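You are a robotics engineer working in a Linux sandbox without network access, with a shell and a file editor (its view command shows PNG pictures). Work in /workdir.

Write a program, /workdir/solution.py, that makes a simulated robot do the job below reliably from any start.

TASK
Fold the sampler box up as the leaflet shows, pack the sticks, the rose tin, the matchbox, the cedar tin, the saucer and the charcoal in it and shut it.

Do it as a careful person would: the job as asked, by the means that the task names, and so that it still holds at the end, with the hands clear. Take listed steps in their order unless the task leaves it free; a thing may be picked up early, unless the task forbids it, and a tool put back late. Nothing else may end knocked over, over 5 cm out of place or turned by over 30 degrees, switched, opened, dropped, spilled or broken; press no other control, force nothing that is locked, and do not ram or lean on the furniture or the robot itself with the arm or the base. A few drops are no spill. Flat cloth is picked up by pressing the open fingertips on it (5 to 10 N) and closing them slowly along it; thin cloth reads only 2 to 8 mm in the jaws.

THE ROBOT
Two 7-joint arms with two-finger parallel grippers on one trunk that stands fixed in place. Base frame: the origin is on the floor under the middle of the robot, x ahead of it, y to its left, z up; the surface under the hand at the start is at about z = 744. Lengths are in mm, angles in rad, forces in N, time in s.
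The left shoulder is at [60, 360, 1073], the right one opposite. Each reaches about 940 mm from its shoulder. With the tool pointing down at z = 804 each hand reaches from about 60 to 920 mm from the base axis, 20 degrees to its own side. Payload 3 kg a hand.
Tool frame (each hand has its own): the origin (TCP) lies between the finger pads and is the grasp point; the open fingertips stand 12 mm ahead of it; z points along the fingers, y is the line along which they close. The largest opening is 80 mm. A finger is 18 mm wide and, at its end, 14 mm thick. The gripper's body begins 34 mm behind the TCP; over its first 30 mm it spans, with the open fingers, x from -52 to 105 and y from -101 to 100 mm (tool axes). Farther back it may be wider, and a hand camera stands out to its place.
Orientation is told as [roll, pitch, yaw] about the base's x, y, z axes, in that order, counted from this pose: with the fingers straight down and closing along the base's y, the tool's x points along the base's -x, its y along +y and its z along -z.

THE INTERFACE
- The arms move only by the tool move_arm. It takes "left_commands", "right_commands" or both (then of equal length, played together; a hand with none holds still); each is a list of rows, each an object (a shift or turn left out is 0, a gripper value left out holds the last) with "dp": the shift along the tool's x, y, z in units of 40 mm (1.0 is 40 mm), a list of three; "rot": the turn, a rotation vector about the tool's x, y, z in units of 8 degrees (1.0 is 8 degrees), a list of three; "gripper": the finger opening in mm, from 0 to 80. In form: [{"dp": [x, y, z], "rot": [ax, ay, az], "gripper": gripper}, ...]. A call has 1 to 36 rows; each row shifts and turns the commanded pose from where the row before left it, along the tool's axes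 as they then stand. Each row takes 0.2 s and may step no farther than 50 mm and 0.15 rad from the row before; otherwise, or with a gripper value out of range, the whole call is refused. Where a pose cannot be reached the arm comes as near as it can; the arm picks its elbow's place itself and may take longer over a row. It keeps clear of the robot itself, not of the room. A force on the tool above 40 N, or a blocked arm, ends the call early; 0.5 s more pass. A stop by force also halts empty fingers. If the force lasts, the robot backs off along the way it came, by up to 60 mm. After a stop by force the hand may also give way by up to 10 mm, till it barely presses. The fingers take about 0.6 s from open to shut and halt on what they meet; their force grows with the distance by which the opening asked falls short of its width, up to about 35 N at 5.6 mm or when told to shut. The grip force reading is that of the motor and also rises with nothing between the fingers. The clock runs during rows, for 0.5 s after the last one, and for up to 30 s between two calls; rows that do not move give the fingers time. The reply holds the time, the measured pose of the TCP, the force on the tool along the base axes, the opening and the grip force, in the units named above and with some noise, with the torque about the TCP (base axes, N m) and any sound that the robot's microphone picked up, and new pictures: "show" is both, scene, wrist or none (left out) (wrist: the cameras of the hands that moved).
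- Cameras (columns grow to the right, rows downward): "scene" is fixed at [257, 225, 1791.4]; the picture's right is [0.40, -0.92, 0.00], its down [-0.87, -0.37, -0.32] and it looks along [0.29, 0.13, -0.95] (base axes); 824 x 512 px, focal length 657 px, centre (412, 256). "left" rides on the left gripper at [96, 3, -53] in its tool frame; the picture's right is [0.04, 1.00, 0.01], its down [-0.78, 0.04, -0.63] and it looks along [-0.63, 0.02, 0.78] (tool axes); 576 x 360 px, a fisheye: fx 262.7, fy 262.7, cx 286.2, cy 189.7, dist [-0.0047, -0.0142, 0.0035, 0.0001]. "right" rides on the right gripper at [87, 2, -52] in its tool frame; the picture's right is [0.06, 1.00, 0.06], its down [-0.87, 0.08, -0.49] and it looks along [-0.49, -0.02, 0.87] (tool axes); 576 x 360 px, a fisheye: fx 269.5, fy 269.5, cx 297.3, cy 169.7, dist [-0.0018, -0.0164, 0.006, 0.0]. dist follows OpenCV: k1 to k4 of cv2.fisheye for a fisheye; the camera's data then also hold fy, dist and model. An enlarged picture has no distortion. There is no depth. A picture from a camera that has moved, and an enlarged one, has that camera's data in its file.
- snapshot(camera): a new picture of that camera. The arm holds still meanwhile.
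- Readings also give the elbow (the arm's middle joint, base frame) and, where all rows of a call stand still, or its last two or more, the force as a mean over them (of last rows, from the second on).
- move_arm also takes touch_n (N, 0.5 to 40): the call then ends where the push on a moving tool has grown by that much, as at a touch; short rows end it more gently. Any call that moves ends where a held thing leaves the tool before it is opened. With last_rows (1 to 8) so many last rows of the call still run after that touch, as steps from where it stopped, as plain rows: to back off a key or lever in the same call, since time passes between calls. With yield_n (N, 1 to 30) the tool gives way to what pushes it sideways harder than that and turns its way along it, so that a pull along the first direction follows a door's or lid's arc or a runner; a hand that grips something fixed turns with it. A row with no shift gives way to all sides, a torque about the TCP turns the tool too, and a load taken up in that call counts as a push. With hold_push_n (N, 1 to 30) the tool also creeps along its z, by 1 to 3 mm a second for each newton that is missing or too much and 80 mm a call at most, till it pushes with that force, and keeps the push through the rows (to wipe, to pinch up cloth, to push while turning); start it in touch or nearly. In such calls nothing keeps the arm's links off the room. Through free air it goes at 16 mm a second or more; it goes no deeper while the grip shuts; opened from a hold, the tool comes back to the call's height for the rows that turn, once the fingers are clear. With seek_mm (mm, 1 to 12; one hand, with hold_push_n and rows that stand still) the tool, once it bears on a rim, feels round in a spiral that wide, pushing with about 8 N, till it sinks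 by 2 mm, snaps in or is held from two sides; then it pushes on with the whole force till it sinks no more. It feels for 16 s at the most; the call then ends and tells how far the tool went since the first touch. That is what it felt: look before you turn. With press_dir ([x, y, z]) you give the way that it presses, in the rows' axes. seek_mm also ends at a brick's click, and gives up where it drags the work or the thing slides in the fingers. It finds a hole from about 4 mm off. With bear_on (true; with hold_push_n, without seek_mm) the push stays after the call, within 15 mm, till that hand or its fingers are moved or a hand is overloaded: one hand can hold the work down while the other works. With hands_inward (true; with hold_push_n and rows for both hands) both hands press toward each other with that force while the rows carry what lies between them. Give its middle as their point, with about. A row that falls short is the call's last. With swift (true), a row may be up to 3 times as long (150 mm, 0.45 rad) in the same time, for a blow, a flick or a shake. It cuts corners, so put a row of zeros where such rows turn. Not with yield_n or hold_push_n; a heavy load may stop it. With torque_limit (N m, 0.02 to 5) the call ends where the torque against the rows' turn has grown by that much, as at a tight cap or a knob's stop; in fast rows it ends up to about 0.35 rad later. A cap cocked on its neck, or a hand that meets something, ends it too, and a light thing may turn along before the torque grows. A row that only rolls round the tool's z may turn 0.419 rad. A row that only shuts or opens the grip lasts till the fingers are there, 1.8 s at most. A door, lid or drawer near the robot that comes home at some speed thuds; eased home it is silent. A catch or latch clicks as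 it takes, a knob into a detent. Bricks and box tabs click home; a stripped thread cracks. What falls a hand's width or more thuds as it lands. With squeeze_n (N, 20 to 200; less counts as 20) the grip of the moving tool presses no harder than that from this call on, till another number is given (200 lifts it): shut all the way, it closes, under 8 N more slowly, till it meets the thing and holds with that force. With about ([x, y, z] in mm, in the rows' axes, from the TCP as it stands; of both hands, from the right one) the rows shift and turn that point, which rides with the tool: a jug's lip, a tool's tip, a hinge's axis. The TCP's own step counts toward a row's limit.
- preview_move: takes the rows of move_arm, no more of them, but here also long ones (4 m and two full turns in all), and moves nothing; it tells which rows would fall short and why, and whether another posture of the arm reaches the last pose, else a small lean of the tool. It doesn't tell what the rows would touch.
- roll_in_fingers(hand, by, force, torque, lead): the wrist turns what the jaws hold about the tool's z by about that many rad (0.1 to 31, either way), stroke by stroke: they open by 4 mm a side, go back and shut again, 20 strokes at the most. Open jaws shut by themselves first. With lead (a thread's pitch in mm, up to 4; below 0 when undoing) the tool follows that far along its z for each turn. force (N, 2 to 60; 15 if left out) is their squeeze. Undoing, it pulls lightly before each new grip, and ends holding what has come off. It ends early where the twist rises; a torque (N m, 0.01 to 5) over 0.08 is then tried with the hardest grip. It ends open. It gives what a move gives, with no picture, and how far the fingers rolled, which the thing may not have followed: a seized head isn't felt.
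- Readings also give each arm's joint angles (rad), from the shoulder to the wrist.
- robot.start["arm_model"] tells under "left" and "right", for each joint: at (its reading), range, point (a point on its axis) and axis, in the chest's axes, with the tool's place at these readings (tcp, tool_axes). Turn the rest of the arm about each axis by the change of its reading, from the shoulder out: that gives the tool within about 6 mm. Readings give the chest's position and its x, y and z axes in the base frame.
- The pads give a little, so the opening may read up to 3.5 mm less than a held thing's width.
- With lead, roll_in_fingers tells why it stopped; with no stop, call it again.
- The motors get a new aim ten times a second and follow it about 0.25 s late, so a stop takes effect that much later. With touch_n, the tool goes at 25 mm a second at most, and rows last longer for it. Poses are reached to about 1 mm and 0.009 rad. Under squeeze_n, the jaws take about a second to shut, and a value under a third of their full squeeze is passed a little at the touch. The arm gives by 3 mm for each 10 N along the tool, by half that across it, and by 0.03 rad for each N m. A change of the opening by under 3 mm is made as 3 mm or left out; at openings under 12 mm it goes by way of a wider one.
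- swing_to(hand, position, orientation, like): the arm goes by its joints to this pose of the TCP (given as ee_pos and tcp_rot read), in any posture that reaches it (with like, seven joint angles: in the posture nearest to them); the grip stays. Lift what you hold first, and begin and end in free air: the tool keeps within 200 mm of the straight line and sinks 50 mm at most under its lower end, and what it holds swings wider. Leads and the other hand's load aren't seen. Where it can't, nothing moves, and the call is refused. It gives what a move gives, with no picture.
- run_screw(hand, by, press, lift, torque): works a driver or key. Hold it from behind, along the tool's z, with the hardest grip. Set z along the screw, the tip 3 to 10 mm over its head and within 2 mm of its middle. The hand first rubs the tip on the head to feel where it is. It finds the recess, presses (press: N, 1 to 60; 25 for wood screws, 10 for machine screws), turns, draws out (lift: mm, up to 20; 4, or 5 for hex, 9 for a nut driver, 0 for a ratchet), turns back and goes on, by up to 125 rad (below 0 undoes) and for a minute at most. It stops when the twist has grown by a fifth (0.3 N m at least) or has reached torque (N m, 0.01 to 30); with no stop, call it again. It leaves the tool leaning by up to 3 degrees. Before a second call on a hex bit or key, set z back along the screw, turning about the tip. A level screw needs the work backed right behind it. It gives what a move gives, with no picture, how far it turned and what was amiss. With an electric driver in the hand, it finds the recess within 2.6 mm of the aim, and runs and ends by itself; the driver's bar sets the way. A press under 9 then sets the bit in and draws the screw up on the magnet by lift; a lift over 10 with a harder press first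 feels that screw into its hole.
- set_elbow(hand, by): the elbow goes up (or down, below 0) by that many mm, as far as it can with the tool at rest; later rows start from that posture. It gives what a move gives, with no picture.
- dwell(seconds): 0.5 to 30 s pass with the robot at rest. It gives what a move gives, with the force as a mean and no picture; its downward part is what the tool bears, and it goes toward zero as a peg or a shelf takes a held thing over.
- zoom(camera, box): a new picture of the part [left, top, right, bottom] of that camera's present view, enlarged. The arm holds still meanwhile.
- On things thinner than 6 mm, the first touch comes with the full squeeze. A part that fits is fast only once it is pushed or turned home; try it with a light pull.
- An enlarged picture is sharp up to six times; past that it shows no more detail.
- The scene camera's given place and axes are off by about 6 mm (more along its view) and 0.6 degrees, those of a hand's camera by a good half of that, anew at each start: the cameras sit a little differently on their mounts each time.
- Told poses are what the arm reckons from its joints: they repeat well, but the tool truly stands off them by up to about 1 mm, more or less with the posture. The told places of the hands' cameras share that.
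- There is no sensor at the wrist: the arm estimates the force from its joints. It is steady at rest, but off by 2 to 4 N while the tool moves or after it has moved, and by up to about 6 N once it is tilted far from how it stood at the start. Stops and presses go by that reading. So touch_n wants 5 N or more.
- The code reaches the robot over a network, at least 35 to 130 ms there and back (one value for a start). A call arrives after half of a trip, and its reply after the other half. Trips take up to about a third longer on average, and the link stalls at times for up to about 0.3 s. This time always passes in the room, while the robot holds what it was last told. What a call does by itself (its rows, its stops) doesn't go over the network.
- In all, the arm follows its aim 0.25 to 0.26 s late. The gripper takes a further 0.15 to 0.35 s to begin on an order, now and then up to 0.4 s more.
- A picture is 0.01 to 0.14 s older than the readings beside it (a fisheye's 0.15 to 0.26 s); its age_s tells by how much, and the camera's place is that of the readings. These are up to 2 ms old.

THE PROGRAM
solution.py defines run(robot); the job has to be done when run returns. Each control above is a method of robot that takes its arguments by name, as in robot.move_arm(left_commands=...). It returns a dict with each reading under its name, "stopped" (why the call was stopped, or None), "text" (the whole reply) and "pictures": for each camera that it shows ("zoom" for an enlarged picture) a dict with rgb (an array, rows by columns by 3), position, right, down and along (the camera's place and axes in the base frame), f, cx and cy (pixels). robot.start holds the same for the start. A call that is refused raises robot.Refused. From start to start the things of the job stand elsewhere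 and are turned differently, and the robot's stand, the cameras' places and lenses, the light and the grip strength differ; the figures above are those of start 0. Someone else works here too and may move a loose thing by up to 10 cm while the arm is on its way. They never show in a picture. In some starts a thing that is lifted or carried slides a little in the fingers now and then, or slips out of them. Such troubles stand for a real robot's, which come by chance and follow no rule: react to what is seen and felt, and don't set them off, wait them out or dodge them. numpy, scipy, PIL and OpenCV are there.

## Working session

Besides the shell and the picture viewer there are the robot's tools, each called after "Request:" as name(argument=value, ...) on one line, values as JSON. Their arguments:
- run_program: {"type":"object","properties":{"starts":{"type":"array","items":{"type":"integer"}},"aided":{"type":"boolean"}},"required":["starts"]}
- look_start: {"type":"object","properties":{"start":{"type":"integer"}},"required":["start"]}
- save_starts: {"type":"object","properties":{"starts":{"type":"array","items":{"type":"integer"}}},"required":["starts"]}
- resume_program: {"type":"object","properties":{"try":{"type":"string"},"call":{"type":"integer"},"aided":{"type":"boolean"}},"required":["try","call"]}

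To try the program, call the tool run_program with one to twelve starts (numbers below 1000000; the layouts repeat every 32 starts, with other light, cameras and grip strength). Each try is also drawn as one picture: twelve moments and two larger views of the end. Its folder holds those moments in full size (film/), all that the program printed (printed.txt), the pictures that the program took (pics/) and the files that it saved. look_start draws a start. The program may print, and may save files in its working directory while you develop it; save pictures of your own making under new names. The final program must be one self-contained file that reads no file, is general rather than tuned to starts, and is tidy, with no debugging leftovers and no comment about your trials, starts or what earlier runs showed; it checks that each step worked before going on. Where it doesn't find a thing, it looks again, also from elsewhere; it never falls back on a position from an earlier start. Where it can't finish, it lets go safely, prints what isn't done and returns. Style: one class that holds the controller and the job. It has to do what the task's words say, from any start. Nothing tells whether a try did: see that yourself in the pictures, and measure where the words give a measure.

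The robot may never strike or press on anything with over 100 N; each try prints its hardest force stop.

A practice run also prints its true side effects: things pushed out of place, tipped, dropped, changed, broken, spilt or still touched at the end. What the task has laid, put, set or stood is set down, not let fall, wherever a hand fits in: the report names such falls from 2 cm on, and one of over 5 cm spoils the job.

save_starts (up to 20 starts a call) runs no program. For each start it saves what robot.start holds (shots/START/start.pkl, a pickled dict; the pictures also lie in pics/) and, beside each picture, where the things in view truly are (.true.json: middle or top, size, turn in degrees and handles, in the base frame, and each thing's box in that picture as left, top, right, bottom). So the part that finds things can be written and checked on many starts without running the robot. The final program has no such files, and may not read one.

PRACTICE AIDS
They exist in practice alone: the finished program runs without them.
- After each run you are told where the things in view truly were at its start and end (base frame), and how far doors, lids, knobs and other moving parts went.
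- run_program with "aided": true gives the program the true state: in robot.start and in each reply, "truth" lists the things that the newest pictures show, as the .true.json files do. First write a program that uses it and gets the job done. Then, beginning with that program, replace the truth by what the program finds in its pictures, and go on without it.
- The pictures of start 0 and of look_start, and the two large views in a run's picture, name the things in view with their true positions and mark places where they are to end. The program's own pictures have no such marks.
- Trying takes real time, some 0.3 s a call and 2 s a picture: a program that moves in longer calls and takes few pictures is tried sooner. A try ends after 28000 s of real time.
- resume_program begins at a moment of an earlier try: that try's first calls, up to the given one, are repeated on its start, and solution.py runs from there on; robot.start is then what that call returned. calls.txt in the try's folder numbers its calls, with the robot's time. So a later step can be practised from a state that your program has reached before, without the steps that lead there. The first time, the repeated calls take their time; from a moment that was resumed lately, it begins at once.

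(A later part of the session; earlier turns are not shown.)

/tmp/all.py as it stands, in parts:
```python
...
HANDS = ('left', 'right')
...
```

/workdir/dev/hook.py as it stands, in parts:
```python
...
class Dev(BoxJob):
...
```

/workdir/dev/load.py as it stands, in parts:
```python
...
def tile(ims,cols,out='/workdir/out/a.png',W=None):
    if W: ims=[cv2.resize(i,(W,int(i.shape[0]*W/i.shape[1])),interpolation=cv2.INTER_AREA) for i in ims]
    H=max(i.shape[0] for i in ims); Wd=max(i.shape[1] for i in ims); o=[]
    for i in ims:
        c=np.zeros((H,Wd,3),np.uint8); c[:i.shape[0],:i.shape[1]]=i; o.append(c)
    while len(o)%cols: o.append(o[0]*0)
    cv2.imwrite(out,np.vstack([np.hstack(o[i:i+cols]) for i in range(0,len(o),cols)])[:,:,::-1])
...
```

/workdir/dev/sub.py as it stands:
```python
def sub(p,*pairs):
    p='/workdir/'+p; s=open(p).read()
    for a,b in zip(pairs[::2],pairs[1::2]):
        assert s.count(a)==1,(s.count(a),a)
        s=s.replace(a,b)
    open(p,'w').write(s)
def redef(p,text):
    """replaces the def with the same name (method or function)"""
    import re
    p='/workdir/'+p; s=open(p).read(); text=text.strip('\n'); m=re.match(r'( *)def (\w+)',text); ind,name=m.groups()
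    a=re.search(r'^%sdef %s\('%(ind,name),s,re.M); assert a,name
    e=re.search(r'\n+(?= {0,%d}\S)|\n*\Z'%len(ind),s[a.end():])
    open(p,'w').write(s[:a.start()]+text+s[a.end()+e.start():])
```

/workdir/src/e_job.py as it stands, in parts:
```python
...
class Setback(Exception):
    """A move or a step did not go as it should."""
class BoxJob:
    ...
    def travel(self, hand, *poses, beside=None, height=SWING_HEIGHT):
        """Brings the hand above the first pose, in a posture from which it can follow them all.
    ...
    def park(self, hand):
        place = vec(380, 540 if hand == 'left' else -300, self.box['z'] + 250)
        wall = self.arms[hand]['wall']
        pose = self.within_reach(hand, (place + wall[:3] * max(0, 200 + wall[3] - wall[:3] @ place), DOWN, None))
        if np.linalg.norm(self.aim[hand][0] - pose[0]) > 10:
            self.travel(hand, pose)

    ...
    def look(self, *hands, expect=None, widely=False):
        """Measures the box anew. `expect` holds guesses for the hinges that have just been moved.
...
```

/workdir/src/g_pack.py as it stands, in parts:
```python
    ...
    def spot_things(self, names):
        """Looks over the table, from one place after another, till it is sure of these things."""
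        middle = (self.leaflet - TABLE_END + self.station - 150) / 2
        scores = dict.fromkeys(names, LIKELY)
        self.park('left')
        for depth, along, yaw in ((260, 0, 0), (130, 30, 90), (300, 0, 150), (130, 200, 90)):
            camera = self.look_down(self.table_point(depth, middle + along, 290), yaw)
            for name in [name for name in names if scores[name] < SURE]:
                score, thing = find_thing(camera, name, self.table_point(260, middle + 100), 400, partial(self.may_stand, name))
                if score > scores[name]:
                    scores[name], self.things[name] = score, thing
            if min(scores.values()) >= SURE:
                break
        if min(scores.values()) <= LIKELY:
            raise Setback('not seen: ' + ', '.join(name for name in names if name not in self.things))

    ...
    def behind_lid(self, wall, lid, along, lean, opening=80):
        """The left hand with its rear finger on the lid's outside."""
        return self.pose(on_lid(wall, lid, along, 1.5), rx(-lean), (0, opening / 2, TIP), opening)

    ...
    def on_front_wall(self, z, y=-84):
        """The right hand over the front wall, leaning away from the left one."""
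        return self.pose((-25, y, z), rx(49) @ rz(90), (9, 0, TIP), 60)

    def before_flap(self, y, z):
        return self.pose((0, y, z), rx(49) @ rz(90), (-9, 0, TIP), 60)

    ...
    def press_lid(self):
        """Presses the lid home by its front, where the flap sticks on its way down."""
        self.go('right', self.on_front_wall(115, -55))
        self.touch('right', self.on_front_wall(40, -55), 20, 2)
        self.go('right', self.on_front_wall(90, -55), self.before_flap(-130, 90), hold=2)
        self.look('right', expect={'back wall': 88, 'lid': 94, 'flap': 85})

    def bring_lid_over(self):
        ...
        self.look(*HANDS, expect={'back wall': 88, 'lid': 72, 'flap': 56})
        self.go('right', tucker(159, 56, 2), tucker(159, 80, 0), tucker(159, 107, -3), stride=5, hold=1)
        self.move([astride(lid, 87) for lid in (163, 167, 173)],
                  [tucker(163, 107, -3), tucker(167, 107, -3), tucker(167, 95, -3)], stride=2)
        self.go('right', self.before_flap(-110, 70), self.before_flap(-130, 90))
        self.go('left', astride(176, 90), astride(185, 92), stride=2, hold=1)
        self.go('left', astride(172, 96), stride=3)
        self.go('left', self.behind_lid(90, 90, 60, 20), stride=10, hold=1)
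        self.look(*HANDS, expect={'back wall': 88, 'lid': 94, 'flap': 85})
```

```bash
cd /workdir; grep -h 'L .*shut_lid:32' runs/089*/log.txt runs/09[03]*/log.txt | awk '{printf "%s ",$4; for(i=12;i<=NF;i++) printf "%s ",$i; printf "| "}'; dev/py <<'E'
from sub import *
sub('src/g_pack.py','''            self.park('left')
            self.travel('right', self.before_flap(-130, 120), self.on_front_wall(47, -55))
''','''            self.travel('right', self.before_flap(-130, 120), self.on_front_wall(115, -55), beside=self.behind_lid(90, 90, 60, 20))
            self.travel('left', self.behind_lid(90, 90, 60, 20))
''','''        self.look('right', expect={'back wall': 88, 'lid': 94''','''        self.look(*HANDS, expect={'back wall': 88, 'lid': 94''')
E
cat > dev/x.py <<'E'
_rq=Dev.require
N=[0]
def require(s,name,*a):
    _rq(s,name,*a)
    if name=='lid' and not N[0]: N[0]=1; raise Setback('test')
Dev.require=require
_pl=Dev.press_lid
def press_lid(s):
    if N[0]==1: N[0]=2; raise Setback('test2')
    _pl(s)
Dev.press_lid=press_lid
_bl=Dev.bring_lid_over
def bl(s):
    _bl(s)
    if N[0]==1: N[0]=2; raise Setback('test3')
Dev.bring_lid_over=bl
E
X=dev/x.py MF=3 dev/build 093_start227 487
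```

```text
0.78 BW=88 lid=95 flap=85 | 0.89 BW=88 lid=94 flap=85 | 0.71 BW=87 lid=95 flap=85 | 0.75 BW=88 lid=95 flap=85 | 0.91 BW=88 lid=95 flap=85 | 0.67 BW=88 lid=94 flap=85 | 0.86 BW=88 lid=94 flap=85 | 0.75 BW=87 lid=94 flap=85 | 0.74 BW=88 lid=94 flap=85 | 0.81 BW=88 lid=94 flap=85 | 0.80 BW=87 lid=95 flap=85 | 0.91 BW=88 lid=95 flap=85 | 0.69 BW=87 lid=95 flap=85 | 0.71 BW=87 lid=94 flap=85 | 0.92 BW=87 lid=95 flap=85 | 0.84 BW=88 lid=95 flap=85 | 0.83 BW=87 lid=95 flap=85 | 0.78 BW=89 lid=94 flap=85 | 0.89 BW=87 lid=95 flap=85 | 0.82 BW=87 lid=95 flap=85 | 0.94 BW=87 lid=86 flap=84(91) | 0.80 BW=88 lid=94 flap=85 | 0.93 BW=88 lid=94 flap=85 | 0.80 BW=88 lid=94 flap=85 | 0.79 BW=88 lid=95 flap=85 | 0.74 BW=88 lid=94 flap=85 | 0.68 BW=88 lid=94 flap=85 | 0.82 BW=87 lid=95 flap=85 | 0.77 BW=88 lid=94 flap=85 | 0.91 BW=89 lid=94 flap=85 | 
```

Request:
resume_program(try="093_start227", call=487, aided=true)

```text
start 227: the program ran to its end; ended at 827 s after 83 calls; force stops 0; side effects: none; picture: runs/095_start227/film.png
truly, at the start (base frame, mm): sampler box middle [411.0, 17.0, 733.0], turned -2.0 degrees; sticks middle [441.0, -325.0, 741.0], turned -124.0 degrees; sampler box inside top [411.0, 19.0, 734.0], turned -2.0 degrees; rose tin middle [621.0, -443.0, 742.0], turned -10.0 degrees; matchbox middle [635.0, -351.0, 739.0], turned 47.0 degrees; cedar tin middle [318.0, -318.0, 742.0], turned 91.0 degrees; saucer middle [295.0, -252.0, 740.0], turned 175.0 degrees; charcoal middle [549.0, -322.0, 741.0], turned -64.0 degrees; box leaflet middle [688.0, -54.0, 864.0], turned -98.0 degrees; sampler box right side middle [522.0, 13.0, 733.0], turned to 0.0 degrees (shut 90.0, open 0.0); sampler box right back ear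 middle [526.0, 123.0, 733.0], turned to 0.0 degrees (shut 90.0, open 0.0); sampler box right front ear middle [518.0, -100.0, 733.0], turned to -0.0 degrees (shut 90.0, open 0.0); sampler box back wall middle [415.0, 128.0, 733.0], turned to -0.0 degrees (shut 90.0, open 0.0); sampler box front wall middle [407.0, -94.0, 733.0], turned to -0.0 degrees (shut 90.0, open 0.0); sampler box wall top middle [406.0, -122.0, 733.0], turned to -0.0 degrees (shut 90.0, open 0.0); sampler box right lid wing middle [520.0, 233.0, 733.0], turned to 0.0 degrees (shut 90.0, open 0.0)
truly, at the end (base frame, mm): sampler box middle [436.0, -65.0, 733.0], turned -8.0 degrees; sticks middle [443.0, -3.0, 744.0], turned 171.0 degrees; sampler box inside top [436.0, -63.0, 734.0], turned -8.0 degrees; rose tin middle [384.0, -48.0, 745.0], turned -18.0 degrees; matchbox middle [486.0, -55.0, 742.0], turned 131.0 degrees; cedar tin middle [431.0, -63.0, 745.0], turned 3.0 degrees; saucer middle [399.0, -105.0, 743.0], turned 154.0 degrees; charcoal middle [462.0, -111.0, 744.0], turned -99.0 degrees; sampler box lid flap middle [460.0, 97.0, 938.0], turned to 54.6 degrees (shut 90.0, open 0.0); sampler box lid middle [458.0, 82.0, 845.0], turned to 25.4 degrees (shut 90.0, open 0.0); sampler box left lid wing middle [375.0, 77.0, 854.0], turned to 94.3 degrees (shut 90.0, open 0.0); sampler box right lid wing middle [535.0, 54.0, 854.0], turned to 93.6 degrees (shut 90.0, open 0.0); sampler box wall top middle [423.0, -147.0, 782.0], turned to 88.8 degrees (shut 90.0, open 0.0); sampler box front wall middle [423.0, -151.0, 758.0], turned to 89.4 degrees (shut 90.0, open 0.0); sampler box inner wall middle [424.0, -143.0, 758.0], turned to 90.3 degrees (shut 90.0, open 0.0); sampler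 box back wall middle [451.0, 38.0, 750.0], turned to 45.1 degrees (shut 90.0, open 0.0)
truly, parts that move: sampler box right side turns from 90 (shut) to 0 (open) degrees: 0 at the start, 0 to 89.1 on the way, 89.1 at the end; sampler box right back ear turns from 90 (shut) to 0 (open) degrees: 0 at the start, 0 to 90.1 on the way, 90.1 at the end; sampler box right front ear turns from 90 (shut) to 0 (open) degrees: -0 at the start, -0 to 89.6 on the way, 89.6 at the end; sampler box back wall turns from 90 (shut) to 0 (open) degrees: -0 at the start, -0 to 90.5 on the way, 45.1 at the end; sampler box front wall turns from 90 (shut) to 0 (open) degrees: -0 at the start, -0 to 89.4 on the way, 89.4 at the end; sampler box wall top turns from 90 (shut) to 0 (open) degrees: -0 at the start, -0 to 88.8 on the way, 88.8 at the end; sampler box right lid wing turns from 90 (shut) to 0 (open) degrees: 0 at the start, 0 to 93.6 on the way, 93.6 at the end; sampler box inner wall turns from 90 (shut) to 0 (open) degrees: 90.4 at the start, 90.3 to 90.4 on the way, 90.3 at the end
shut the lid test
shut the lid the box is not seen well enough
shut the lid the box is not seen well enough
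shut the lid the box is not seen well enough
```

```bash
cd /workdir; grep -v 'travel\|m .*review' runs/095_start227/log.txt | sed -n '13,40p' | cut -c1-150; cat src/b_vision.py | sed -n '/^def hinge_trials/,$p' | head -150;  dev/py <<'E'
from load import *
F=sorted(glob.glob('/workdir/runs/095_start227/fit*.jpg'))
ims=[cv2.imread(f)[:,:,::-1] for f in F[3:5]]
tile(ims,1)
E
```

```text
  L #503 bring_lid_over:18 0.84 mv[-0 -0 0] err[0.5 0.6 -0.3] y0.2 BW=92 lid=50 NBE=91 NWg=94 FBE=91 FWg=94
!! SETBACK test [('shut_lid', 1980), ('bring_lid_over', 2018)]
  L #506 setback  err[0.5 0.6 -0.3] y0.2
    m #508 let_go:10 l[15 92 105] F[0 -5 -2] w79.9 r[-25 -78 58] F[2 1 20] w59.9 c185
    m #509 let_go:10 r[-25 -112 82] F[1 2 -0] w59.9 c218
  L #516 review:7 0.31 mv[1 -1 -0] err[-0.5 1.0 -0.3] y0.4 BW=91(45) lid=50(25)
  L #521 review:7 0.28 mv[-4 8 0] err[5.0 -7.9 -0.3] y0.1 BW=102? lid=54(25)
  L #526 review:7 0.36 mv[1 -1 -0] err[-0.3 1.0 -0.3] y0.3 BW=92(45) lid=50(25)
!! SETBACK the box is not seen well enough [('review', 1200)]
  L #529 setback  err[0.7 -0.4 -0.3] y0.2
  L #535 review:7 0.32 mv[1 -2 -0] err[-0.3 1.2 -0.3] y0.6
  L #540 review:7 0.39 mv[-5 7 -0] err[5.4 -7.5 -0.3] y0.3 BW=101? lid=55(25)
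  L #545 review:7 0.39 mv[1 -1 -0] err[-0.6 0.8 -0.3] y0.5 BW=91(45) lid=49(25)
!! SETBACK the box is not seen well enough [('review', 1200)]
  L #548 setback  err[0.7 -0.4 -0.3] y0.2
  L #554 review:7 0.32 mv[1 -1 -0] err[-0.4 0.9 -0.3] y0.5
  L #559 review:7 0.37 mv[-5 7 -0] err[5.2 -7.7 -0.3] y0.3 BW=101? lid=55(25)
  L #564 review:7 0.37 mv[1 -1 -0] err[-0.0 0.9 -0.3] y0.2 BW=92(45) lid=50(25)
!! SETBACK the box is not seen well enough [('review', 1200)]
  L #567 setback  err[0.7 -0.4 -0.3] y0.2
!! FAIL RuntimeError('dev stop') [('attempt', 2058), ('report', 2195)]
  ! q left [1.957, -0.73, -1.265, 2.396, -0.773, 1.147, -0.543]
  ! q right [0.454, -0.443, -0.08, 2.681, -0.042, 0.901, -1.021]
  L #570 fail  err[0.7 -0.4 -0.3] y0.2
def hinge_trials(hinges):
    return [[{name: change} for change in range(-180, 180, 12)] for name in hinges]


def place_trials(hinges):
    trials = []
    for step, count in ((36, 4), (15, 2), (8, 2), (4, 1)):
        trials += [[dict(x=step * x, y=step * y, yaw=0.35 * step * yaw) for x, y, yaw in product(range(-count, count + 1), repeat=3)]]
        trials += hinge_trials(hinges) if step < 20 else []
    return trials


def search_box(cameras, box, trials, inertia):
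    """Coarse search for the box state whose white and red areas match the pictures best.

    Each entry of trials is a list of changes, of which the best is kept; inertia is what a change costs.
    """
    samples = []
    for camera in cameras:
        pixels, sight = pixel_grid(camera, 8)
        free = cast(camera['position'], sight, camera['blockers'])[0] < 0
        white, red, _ = cv2.blur(camera['materials'], (5, 5))[pixels[free, 1], pixels[free, 0]].T
        brightness = camera['brightness'][pixels[free, 1], pixels[free, 0]]
        white = white * np.clip(3 * brightness / np.percentile(brightness, 97) - 0.9, 0.3, 1)
        samples.append((camera['position'], sight[free], 2 * white + red - 1, 2 * red + white - 1))

    def agreement(state):
        solids, total = box_solids(state)[:len(PANELS)], 0
        for origin, sight, as_white, as_red in samples:
            first, face, _ = cast(origin, sight, solids)
            total += np.where(face == 0, as_white, as_red)[first >= 0].sum()
        return total

    def changed(change):
        return dict(box, **{name: box[name] + step for name, step in change.items()})

    def merit(change):
        if any(name in HINGES and step and not -12 < box[name] + step < 180 for name, step in change.items()):
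            return -np.inf
        return agreement(changed(change)) - inertia * min(sum(map(abs, change.values())), 70)

    for changes in trials:
        box = changed(max(changes, key=merit))
    return box


def expected_edges(camera, box, blockers):
    """Edge samples at which white or red should end in this picture.

    Gives their numbers, pixels, normals (out of that colour) and materials (0 white, 1 red).
    """
    points, directions = edges_at(box)
    pixels = project(camera, points)
    tangents = project(camera, points + directions) - pixels
    lengths = np.linalg.norm(tangents, axis=1)
    height, width = camera['rgb'].shape[:2]
    sight = points - camera['position']
    distance = np.linalg.norm(sight, axis=1)
    ids = np.flatnonzero((pixels > 6).all(1) & (pixels < (width - 6, height - 6)).all(1)
                         & (sight @ camera['along'] > cos(60) * distance) & (lengths * distance > 0.3 * camera['f']))
    pixels, normals = pixels[ids], tangents[ids, ::-1] * (1, -1) / lengths[ids, None]
    probes = pixels[:, None] + vec(-3, -0.3, 0.3, 3)[:, None] * normals[:, None]
    first, face, _ = (a.reshape(-1, 4) for a in cast(camera['position'], rays(camera, probes).reshape(-1, 3),
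                                                     box_solids(box) + blockers))
    card = np.isin(first, [k for k, piece in enumerate(PIECES) if piece[4]])
    visible = (first[:, 1:3] == EDGE_PIECES[ids, None]).any(1) & (first < len(PIECES)).all(1)
    found = []
    for material, shown in enumerate((card & (face == 0), card & (face > 0))):
        for sign, pattern in ((1, (1, 1, 0, 0)), (-1, (0, 0, 1, 1))):
            keep = visible & (shown == pattern).all(1)
            found.append((ids[keep], pixels[keep], sign * normals[keep], np.full(keep.sum(), material)))
    return [np.concatenate(column) for column in zip(*found)]


def seek_edges(view, pixels, normals, kinds, reach):
    """How far along its normal each expected edge really is, in pixels; NaN where it isn't found."""
    if not len(pixels):
        return np.zeros(0)
    steps = np.arange(-math.ceil(reach.max()) - 4, math.ceil(reach.max()) + 5)
    line = pixels[:, None] + steps[:, None] * normals[:, None]
    rows = np.arange(len(pixels))
    shown = sample(view['materials'], line)[rows, :, kinds]
    inside = (shown[:, 1:-7] + shown[:, 2:-6] + shown[:, 3:-5]) / 3
    outside = (shown[:, 5:-3] + shown[:, 6:-2] + shown[:, 7:-1]) / 3
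    offsets = steps[4:-4] / reach[:, None]
    contrast = np.nan_to_num(inside - outside) * (abs(offsets) <= 1)
    coarse = (contrast * (1 - 0.3 * offsets ** 2)).argmax(1)
    brightness = np.nan_to_num(sample(view['brightness'], line)) * np.where(kinds, -1, 1)[:, None]
    near = coarse[:, None] + np.arange(2, 6)
    fall = np.maximum(brightness[rows[:, None], near] - brightness[rows[:, None], near + 1], 0.5) ** 2
    fine = (fall * (steps[near] + 0.5)).sum(1) / fall.sum(1)
    return np.where(contrast[rows, coarse] > 0.45, fine, np.nan)


def fit_box(views, box, slack, errors, camera_slack=None, reaches=(14, 9, 6, 4, 2.5, 2)):
    """Adjusts the box state, and the errors of the cameras in camera_slack, to the views.

    slack tells how far each named part of the state may be off. Returns the state, the errors
    and the share of the expected edges that were found.
    """
    camera_slack = camera_slack or {}
    names = list(slack)
    spread = np.concatenate([[slack[name] for name in names], *camera_slack.values()])

    def unpack(change):
        state = dict(box, **{name: box[name] + step for name, step in zip(names, change)})
        steps = dict(zip(camera_slack, change[len(names):].reshape(-1, 6)))
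        return state, {name: error + steps.get(name, 0) for name, error in errors.items()}

    def misses(change, matches):
        state, mounts = unpack(change)
        return np.concatenate([((project(corrected(view, mounts[view['name']]), edges_at(state, ids)[0]) - goals)
                                * normals).sum(1) / unit for view, ids, goals, normals, unit in matches])

    change = np.zeros(len(spread))
    prior = np.diag(spread ** -2.0)
    for reach in reaches:
        state, mounts = unpack(change)
        matches, expected = [], 0
        for view in views:
            camera = corrected(view, mounts[view['name']])
            ids, pixels, normals, kinds = expected_edges(camera, state, view['blockers'])
            unit = np.maximum(camera['f'] / np.linalg.norm(edges_at(state, ids)[0] - camera['position'], axis=1), 1.0)
            offsets = seek_edges(view, pixels, normals, kinds, reach * unit)
            keep = np.isfinite(offsets)
            matches.append((view, ids[keep], (pixels + offsets[:, None] * normals)[keep], normals[keep], unit[keep]))
            expected += len(ids)
        miss = misses(change, matches)
        slopes = np.stack([(misses(change + 0.01 * step, matches) - miss) / 0.01 for step in np.eye(len(change))], 1)
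        for _ in range(6):
            weights = 0.5 / (1 + (miss / (0.3 * reach)) ** 2)
            stiffness = slopes.T @ (weights[:, None] * slopes) + prior
            step = -np.linalg.solve(stiffness, slopes.T @ (weights * miss) + prior @ change)
            change, miss = change + step, miss + slopes @ step
    return *unpack(change), (abs(miss) < 1.2).sum() / max(expected, 30)


def find_table_edge(cameras, box):
    """The table's near edge: a point on it, and the yaw of the way from it across the table."""
    origin, axes = panel_frames(box)['floor']
    across, along = np.meshgrid(np.arange(-300, -40, 2.0), np.arange(-450, 520, 8.0))
    best = (0.0, None, None)
    for skew in np.arange(-45, 45.1, 0.5):
        points = np.stack([across, along, 0 * across], -1) @ rz(skew).T
        covered = (abs(points[..., 0]) < 143) & (points[..., 1] > -200) & (points[..., 1] < 347)
        score = 0
        for camera in cameras:
            wood = sample(camera['materials'], project(camera, origin + points @ axes.T))[..., 2]
            wood[covered] = np.nan
            score = score + np.nansum(wood[:, 24:] * wood[:, 14:-10] * (1 - wood[:, 10:-14]) * (1 - wood[:, :-24]), 0)
```

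View /workdir/out/a.png

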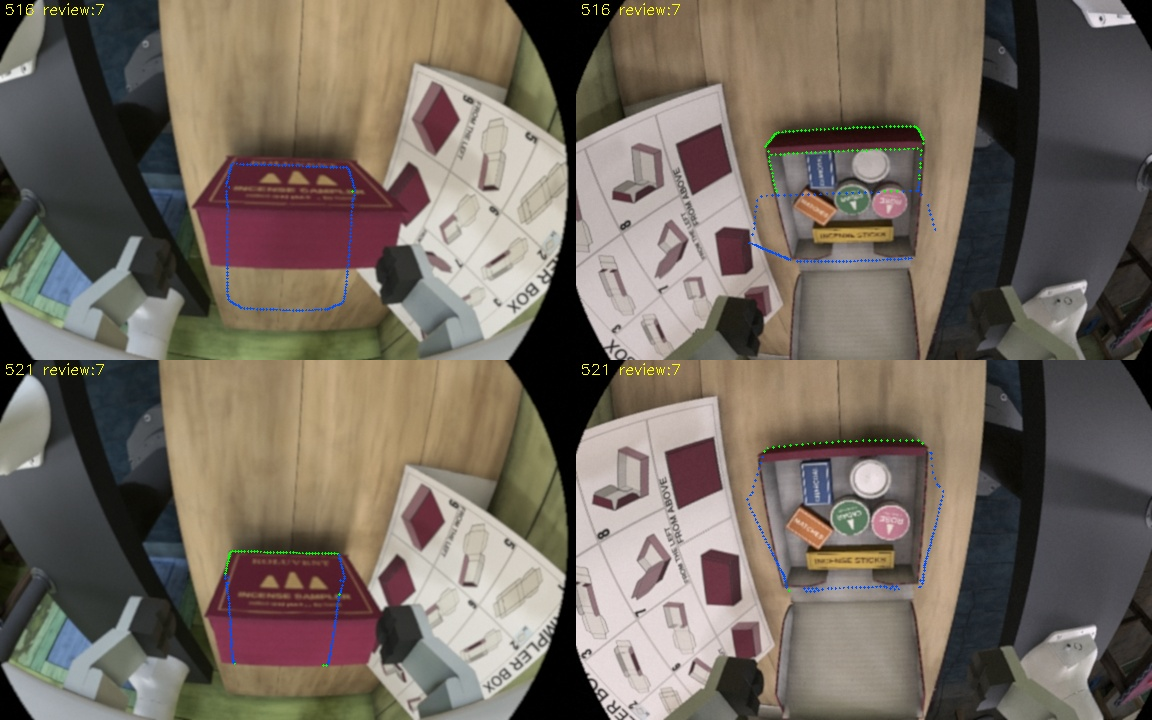

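```bash
cd /workdir && wc -l src/*.py
```

```text
   219 src/a_model.py
   285 src/b_vision.py
   152 src/c_arm.py
   227 src/d_things.py
   371 src/e_job.py
   380 src/f_fold.py
   397 src/g_pack.py
    65 src/h_main.py
  2096 total
t_dry.py: env FROM='pack the sticks' TO='shut the lid' (states cached in /tmp/dry), V=1 verbose (BIG output). Added keep_off_wall guard (set_elbow), askew grasps, park off wall.
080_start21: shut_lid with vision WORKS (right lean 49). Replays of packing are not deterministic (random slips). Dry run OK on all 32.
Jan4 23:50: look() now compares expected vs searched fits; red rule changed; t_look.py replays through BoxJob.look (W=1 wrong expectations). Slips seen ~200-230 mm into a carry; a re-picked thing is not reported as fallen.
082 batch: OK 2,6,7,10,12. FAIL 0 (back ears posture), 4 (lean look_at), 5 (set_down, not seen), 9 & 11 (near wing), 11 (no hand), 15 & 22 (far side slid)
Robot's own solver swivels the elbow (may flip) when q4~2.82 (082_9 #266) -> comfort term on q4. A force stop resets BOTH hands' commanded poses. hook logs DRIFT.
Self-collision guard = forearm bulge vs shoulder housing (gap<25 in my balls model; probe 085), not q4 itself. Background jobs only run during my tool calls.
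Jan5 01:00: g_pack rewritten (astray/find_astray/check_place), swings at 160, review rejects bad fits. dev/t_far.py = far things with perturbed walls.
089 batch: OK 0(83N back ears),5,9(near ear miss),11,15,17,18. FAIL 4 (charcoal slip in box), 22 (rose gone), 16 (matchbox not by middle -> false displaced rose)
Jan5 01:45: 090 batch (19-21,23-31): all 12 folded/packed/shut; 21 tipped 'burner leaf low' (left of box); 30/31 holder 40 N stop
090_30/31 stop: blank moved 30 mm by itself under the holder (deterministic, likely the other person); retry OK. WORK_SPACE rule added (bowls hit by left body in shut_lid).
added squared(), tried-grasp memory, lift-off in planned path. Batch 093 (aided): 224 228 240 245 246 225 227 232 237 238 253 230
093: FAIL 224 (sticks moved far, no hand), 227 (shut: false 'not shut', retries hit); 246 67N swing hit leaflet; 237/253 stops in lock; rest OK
```

```bash
cd /workdir && cat src/b_vision.py
```

```text
# ---------------------------------------------------------------------------------------------
# Cameras
# ---------------------------------------------------------------------------------------------

def camera_axes(camera):
    return np.array([camera['right'], camera['down'], camera['along']], float).T


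def fisheye(camera, angle):
    k = camera['dist']
    return angle * (1 + k[0] * angle ** 2 + k[1] * angle ** 4 + k[2] * angle ** 6 + k[3] * angle ** 8)


def project(camera, points):
    local = (points - camera['position']) @ camera_axes(camera)
    if camera.get('model') == 'fisheye':
        radius = np.maximum(np.linalg.norm(local[..., :2], axis=-1), 1e-9)
        scale = fisheye(camera, np.minimum(np.arctan2(radius, local[..., 2]), 1.5)) / radius
    else:
        scale = 1 / np.maximum(local[..., 2], 1.0)
    focal = vec(camera['f'], camera.get('fy', camera['f']))
    return vec(camera['cx'], camera['cy']) - 0.5 + focal * local[..., :2] * scale[..., None]


def rays(camera, pixels):
    flat = (pixels + 0.5 - vec(camera['cx'], camera['cy'])) / vec(camera['f'], camera.get('fy', camera['f']))
    radius = np.maximum(np.linalg.norm(flat, axis=-1, keepdims=True), 1e-9)
    angle = np.arctan(radius)
    if camera.get('model') == 'fisheye':
        angle = radius.copy()
        for _ in range(4):
            angle -= fisheye(camera, angle) - radius
    return np.concatenate([flat / radius * np.sin(angle), np.cos(angle)], -1) @ camera_axes(camera).T


def sample(image, pixels):
    """Bilinear lookup at a two-dimensional array of pixels; NaN outside the picture."""
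    pixels = np.clip(pixels, -9, 9999).astype(np.float32)
    return cv2.remap(image, pixels[..., 0], pixels[..., 1], cv2.INTER_LINEAR, borderValue=(np.nan,) * 3)


def log_colour(rgb, blur=0.7):
    return np.log(cv2.GaussianBlur(rgb.astype(np.float32), (0, 0), blur) + 8)


def find_blank(camera, height):
    """Best match (score, box state) for the flat blank's outline anywhere in front of the robot."""
    cell = 3.0
    xs, ys = np.arange(100, 1100, cell), np.arange(-650, 1000, cell)
    grid = np.stack([*np.meshgrid(xs, ys), np.full((len(ys), len(xs)), height)], -1)
    colour = log_colour(camera['rgb'])
    pale = cv2.GaussianBlur(sample(2 * colour[..., 2] - colour[..., 0], project(camera, grid)), (0, 0), 1.0)
    slope = np.nan_to_num(np.stack([cv2.Sobel(pale, -1, 1, 0), cv2.Sobel(pale, -1, 0, 1)], -1) / 8)
    slope = cv2.GaussianBlur(slope / (np.linalg.norm(slope, axis=-1, keepdims=True) + 0.1), (0, 0), 1.0)
    best = (0.0, None)
    middle, half = vec(0, 75), 100
    for yaw in np.arange(-60, 76, 1.5):
        axes = rz(yaw)[:2, :2]
        shape = np.zeros((2 * half + 1, 2 * half + 1), np.float32)
        for panel in PANELS.values():
            cv2.fillPoly(shape, [np.int32(16 * ((panel[3] - middle) @ axes.T / cell + half))], 1.0, shift=4)
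        shape = cv2.morphologyEx(shape, cv2.MORPH_CLOSE, np.ones((3, 3)))
        outline = np.stack([cv2.Sobel(shape, -1, 1, 0), cv2.Sobel(shape, -1, 0, 1)], -1)
        scores = cv2.matchTemplate(slope, outline / np.linalg.norm(outline, axis=-1).sum(), cv2.TM_CCORR)
        _, score, _, (column, row) = cv2.minMaxLoc(scores)
        if score > best[0]:
            best = score, flat_box(*(vec(xs[column + half], ys[row + half]) - axes @ middle), height, yaw)
    return best


def corrected(camera, error):
    """The camera shifted by error[:3] and turned by error[3:], both in its own axes."""
    axes = camera_axes(camera)
    right, down, along = (axes @ rotation(np.radians(error[3:]))).T
    return dict(camera, position=camera['position'] + axes @ error[:3], right=right, down=down, along=along)


def tint_of(colour):
    """Red over green and green over blue, in logarithms: the same in light and in shade."""
    return colour[..., :2] - colour[..., 1:]


def ramp(value, low, high):
    return np.clip((value - low) / (high - low), 0, 1)


def on_level(camera, pixels, height):
    """The points at this height that the pixels show."""
    sight = rays(camera, pixels)
    return camera['position'] + sight * (height - camera['position'][2]) / np.minimum(sight[..., 2:], -1e-3)


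def box_solids(box):
    frames = panel_frames(box)
    return [placed(solid, *frames[piece[0]]) for solid, piece in zip(PIECE_SOLIDS, PIECES)]


def pixel_grid(camera, spacing):
    """Evenly spread pixels, short of the lens's dark rim, and their rays."""
    height, width = camera['rgb'].shape[:2]
    pixels = np.stack(np.meshgrid(np.arange(4, width, spacing), np.arange(4, height, spacing)), -1).reshape(-1, 2)
    sight = rays(camera, pixels)
    inside = sight @ camera['along'] > cos(56)
    return pixels[inside], sight[inside]


def palette_of(camera, box, blockers, palette):
    """The tints of the card's white and of the table in this picture, where it shows enough of them."""
    pixels, sight = pixel_grid(camera, 10)
    first, face, _ = cast(camera['position'], sight, box_solids(box) + blockers)
    origin, axes = panel_frames(box)['floor']
    x, y, _ = ((on_level(camera, pixels, box['z']) - origin) @ axes).T
    white = (first >= 0) & (first < len(PANELS)) & (face == 0)
    wood = (first < 0) & (x > -55) & (x < 150) & (y > -330) & (y < 420)
    tint = tint_of(log_colour(camera['rgb'], 1.5))[pixels[:, 1], pixels[:, 0]]
    return [np.median(tint[mask], 0) if mask.sum() >= 25 else old for mask, old in zip((white, wood), palette)]


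def materials(rgb, palette):
    """How much each pixel looks like the card's white inside, its red outside, and the table."""
    white, wood = palette
    colour = log_colour(rgb)
    tint = tint_of(colour) - white
    warmth = tint @ (wood - white) / max((wood - white) @ (wood - white), 0.015)
    lit = ramp(colour[..., 1], math.log(45), math.log(70))
    red = ramp(tint[..., 0] - 0.35 * tint[..., 1], 0.22, 0.42)
    return np.stack([lit * (1 - red) * np.clip(1 - warmth, 0, 1.1), red,
                     lit * (1 - red) * ramp(warmth, 0.3, 0.7)], -1).astype(np.float32)


def hinge_trials(hinges):
    return [[{name: change} for change in range(-180, 180, 12)] for name in hinges]


def place_trials(hinges):
    trials = []
    for step, count in ((36, 4), (15, 2), (8, 2), (4, 1)):
        trials += [[dict(x=step * x, y=step * y, yaw=0.35 * step * yaw) for x, y, yaw in product(range(-count, count + 1), repeat=3)]]
        trials += hinge_trials(hinges) if step < 20 else []
    return trials


def search_box(cameras, box, trials, inertia):
    """Coarse search for the box state whose white and red areas match the pictures best.

    Each entry of trials is a list of changes, of which the best is kept; inertia is what a change costs.
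    """
    samples = []
    for camera in cameras:
        pixels, sight = pixel_grid(camera, 8)
        free = cast(camera['position'], sight, camera['blockers'])[0] < 0
        white, red, _ = cv2.blur(camera['materials'], (5, 5))[pixels[free, 1], pixels[free, 0]].T
        brightness = camera['brightness'][pixels[free, 1], pixels[free, 0]]
        white = white * np.clip(3 * brightness / np.percentile(brightness, 97) - 0.9, 0.3, 1)
        samples.append((camera['position'], sight[free], 2 * white + red - 1, 2 * red + white - 1))

    def agreement(state):
        solids, total = box_solids(state)[:len(PANELS)], 0
        for origin, sight, as_white, as_red in samples:
            first, face, _ = cast(origin, sight, solids)
            total += np.where(face == 0, as_white, as_red)[first >= 0].sum()
        return total

    def changed(change):
        return dict(box, **{name: box[name] + step for name, step in change.items()})

    def merit(change):
        if any(name in HINGES and step and not -12 < box[name] + step < 180 for name, step in change.items()):
            return -np.inf
        return agreement(changed(change)) - inertia * min(sum(map(abs, change.values())), 70)

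    for changes in trials:
        box = changed(max(changes, key=merit))
    return box


def expected_edges(camera, box, blockers):
    """Edge samples at which white or red should end in this picture.

    Gives their numbers, pixels, normals (out of that colour) and materials (0 white, 1 red).
    """
    points, directions = edges_at(box)
    pixels = project(camera, points)
    tangents = project(camera, points + directions) - pixels
    lengths = np.linalg.norm(tangents, axis=1)
    height, width = camera['rgb'].shape[:2]
    sight = points - camera['position']
    distance = np.linalg.norm(sight, axis=1)
    ids = np.flatnonzero((pixels > 6).all(1) & (pixels < (width - 6, height - 6)).all(1)
                         & (sight @ camera['along'] > cos(60) * distance) & (lengths * distance > 0.3 * camera['f']))
    pixels, normals = pixels[ids], tangents[ids, ::-1] * (1, -1) / lengths[ids, None]
    probes = pixels[:, None] + vec(-3, -0.3, 0.3, 3)[:, None] * normals[:, None]
    first, face, _ = (a.reshape(-1, 4) for a in cast(camera['position'], rays(camera, probes).reshape(-1, 3),
                                                     box_solids(box) + blockers))
    card = np.isin(first, [k for k, piece in enumerate(PIECES) if piece[4]])
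    visible = (first[:, 1:3] == EDGE_PIECES[ids, None]).any(1) & (first < len(PIECES)).all(1)
    found = []
    for material, shown in enumerate((card & (face == 0), card & (face > 0))):
        for sign, pattern in ((1, (1, 1, 0, 0)), (-1, (0, 0, 1, 1))):
            keep = visible & (shown == pattern).all(1)
            found.append((ids[keep], pixels[keep], sign * normals[keep], np.full(keep.sum(), material)))
    return [np.concatenate(column) for column in zip(*found)]


def seek_edges(view, pixels, normals, kinds, reach):
    """How far along its normal each expected edge really is, in pixels; NaN where it isn't found."""
    if not len(pixels):
        return np.zeros(0)
    steps = np.arange(-math.ceil(reach.max()) - 4, math.ceil(reach.max()) + 5)
    line = pixels[:, None] + steps[:, None] * normals[:, None]
    rows = np.arange(len(pixels))
    shown = sample(view['materials'], line)[rows, :, kinds]
    inside = (shown[:, 1:-7] + shown[:, 2:-6] + shown[:, 3:-5]) / 3
    outside = (shown[:, 5:-3] + shown[:, 6:-2] + shown[:, 7:-1]) / 3
    offsets = steps[4:-4] / reach[:, None]
    contrast = np.nan_to_num(inside - outside) * (abs(offsets) <= 1)
    coarse = (contrast * (1 - 0.3 * offsets ** 2)).argmax(1)
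    brightness = np.nan_to_num(sample(view['brightness'], line)) * np.where(kinds, -1, 1)[:, None]
    near = coarse[:, None] + np.arange(2, 6)
    fall = np.maximum(brightness[rows[:, None], near] - brightness[rows[:, None], near + 1], 0.5) ** 2
    fine = (fall * (steps[near] + 0.5)).sum(1) / fall.sum(1)
    return np.where(contrast[rows, coarse] > 0.45, fine, np.nan)


def fit_box(views, box, slack, errors, camera_slack=None, reaches=(14, 9, 6, 4, 2.5, 2)):
    """Adjusts the box state, and the errors of the cameras in camera_slack, to the views.

    slack tells how far each named part of the state may be off. Returns the state, the errors
    and the share of the expected edges that were found.
    """
    camera_slack = camera_slack or {}
    names = list(slack)
    spread = np.concatenate([[slack[name] for name in names], *camera_slack.values()])

    def unpack(change):
        state = dict(box, **{name: box[name] + step for name, step in zip(names, change)})
        steps = dict(zip(camera_slack, change[len(names):].reshape(-1, 6)))
        return state, {name: error + steps.get(name, 0) for name, error in errors.items()}

    def misses(change, matches):
        state, mounts = unpack(change)
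        return np.concatenate([((project(corrected(view, mounts[view['name']]), edges_at(state, ids)[0]) - goals)
                                * normals).sum(1) / unit for view, ids, goals, normals, unit in matches])

    change = np.zeros(len(spread))
    prior = np.diag(spread ** -2.0)
    for reach in reaches:
        state, mounts = unpack(change)
        matches, expected = [], 0
        for view in views:
            camera = corrected(view, mounts[view['name']])
            ids, pixels, normals, kinds = expected_edges(camera, state, view['blockers'])
            unit = np.maximum(camera['f'] / np.linalg.norm(edges_at(state, ids)[0] - camera['position'], axis=1), 1.0)
            offsets = seek_edges(view, pixels, normals, kinds, reach * unit)
            keep = np.isfinite(offsets)
            matches.append((view, ids[keep], (pixels + offsets[:, None] * normals)[keep], normals[keep], unit[keep]))
            expected += len(ids)
        miss = misses(change, matches)
        slopes = np.stack([(misses(change + 0.01 * step, matches) - miss) / 0.01 for step in np.eye(len(change))], 1)
        for _ in range(6):
            weights = 0.5 / (1 + (miss / (0.3 * reach)) ** 2)
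            stiffness = slopes.T @ (weights[:, None] * slopes) + prior
            step = -np.linalg.solve(stiffness, slopes.T @ (weights * miss) + prior @ change)
            change, miss = change + step, miss + slopes @ step
    return *unpack(change), (abs(miss) < 1.2).sum() / max(expected, 30)


def find_table_edge(cameras, box):
    """The table's near edge: a point on it, and the yaw of the way from it across the table."""
    origin, axes = panel_frames(box)['floor']
    across, along = np.meshgrid(np.arange(-300, -40, 2.0), np.arange(-450, 520, 8.0))
    best = (0.0, None, None)
    for skew in np.arange(-45, 45.1, 0.5):
        points = np.stack([across, along, 0 * across], -1) @ rz(skew).T
        covered = (abs(points[..., 0]) < 143) & (points[..., 1] > -200) & (points[..., 1] < 347)
        score = 0
        for camera in cameras:
            wood = sample(camera['materials'], project(camera, origin + points @ axes.T))[..., 2]
            wood[covered] = np.nan
            score = score + np.nansum(wood[:, 24:] * wood[:, 14:-10] * (1 - wood[:, 10:-14]) * (1 - wood[:, :-24]), 0)
        if score.max() > best[0]:
            best = score.max(), origin + axes @ rz(skew) @ vec(across[0, score.argmax() + 12], 0, 0), box['yaw'] + skew
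    return best
```

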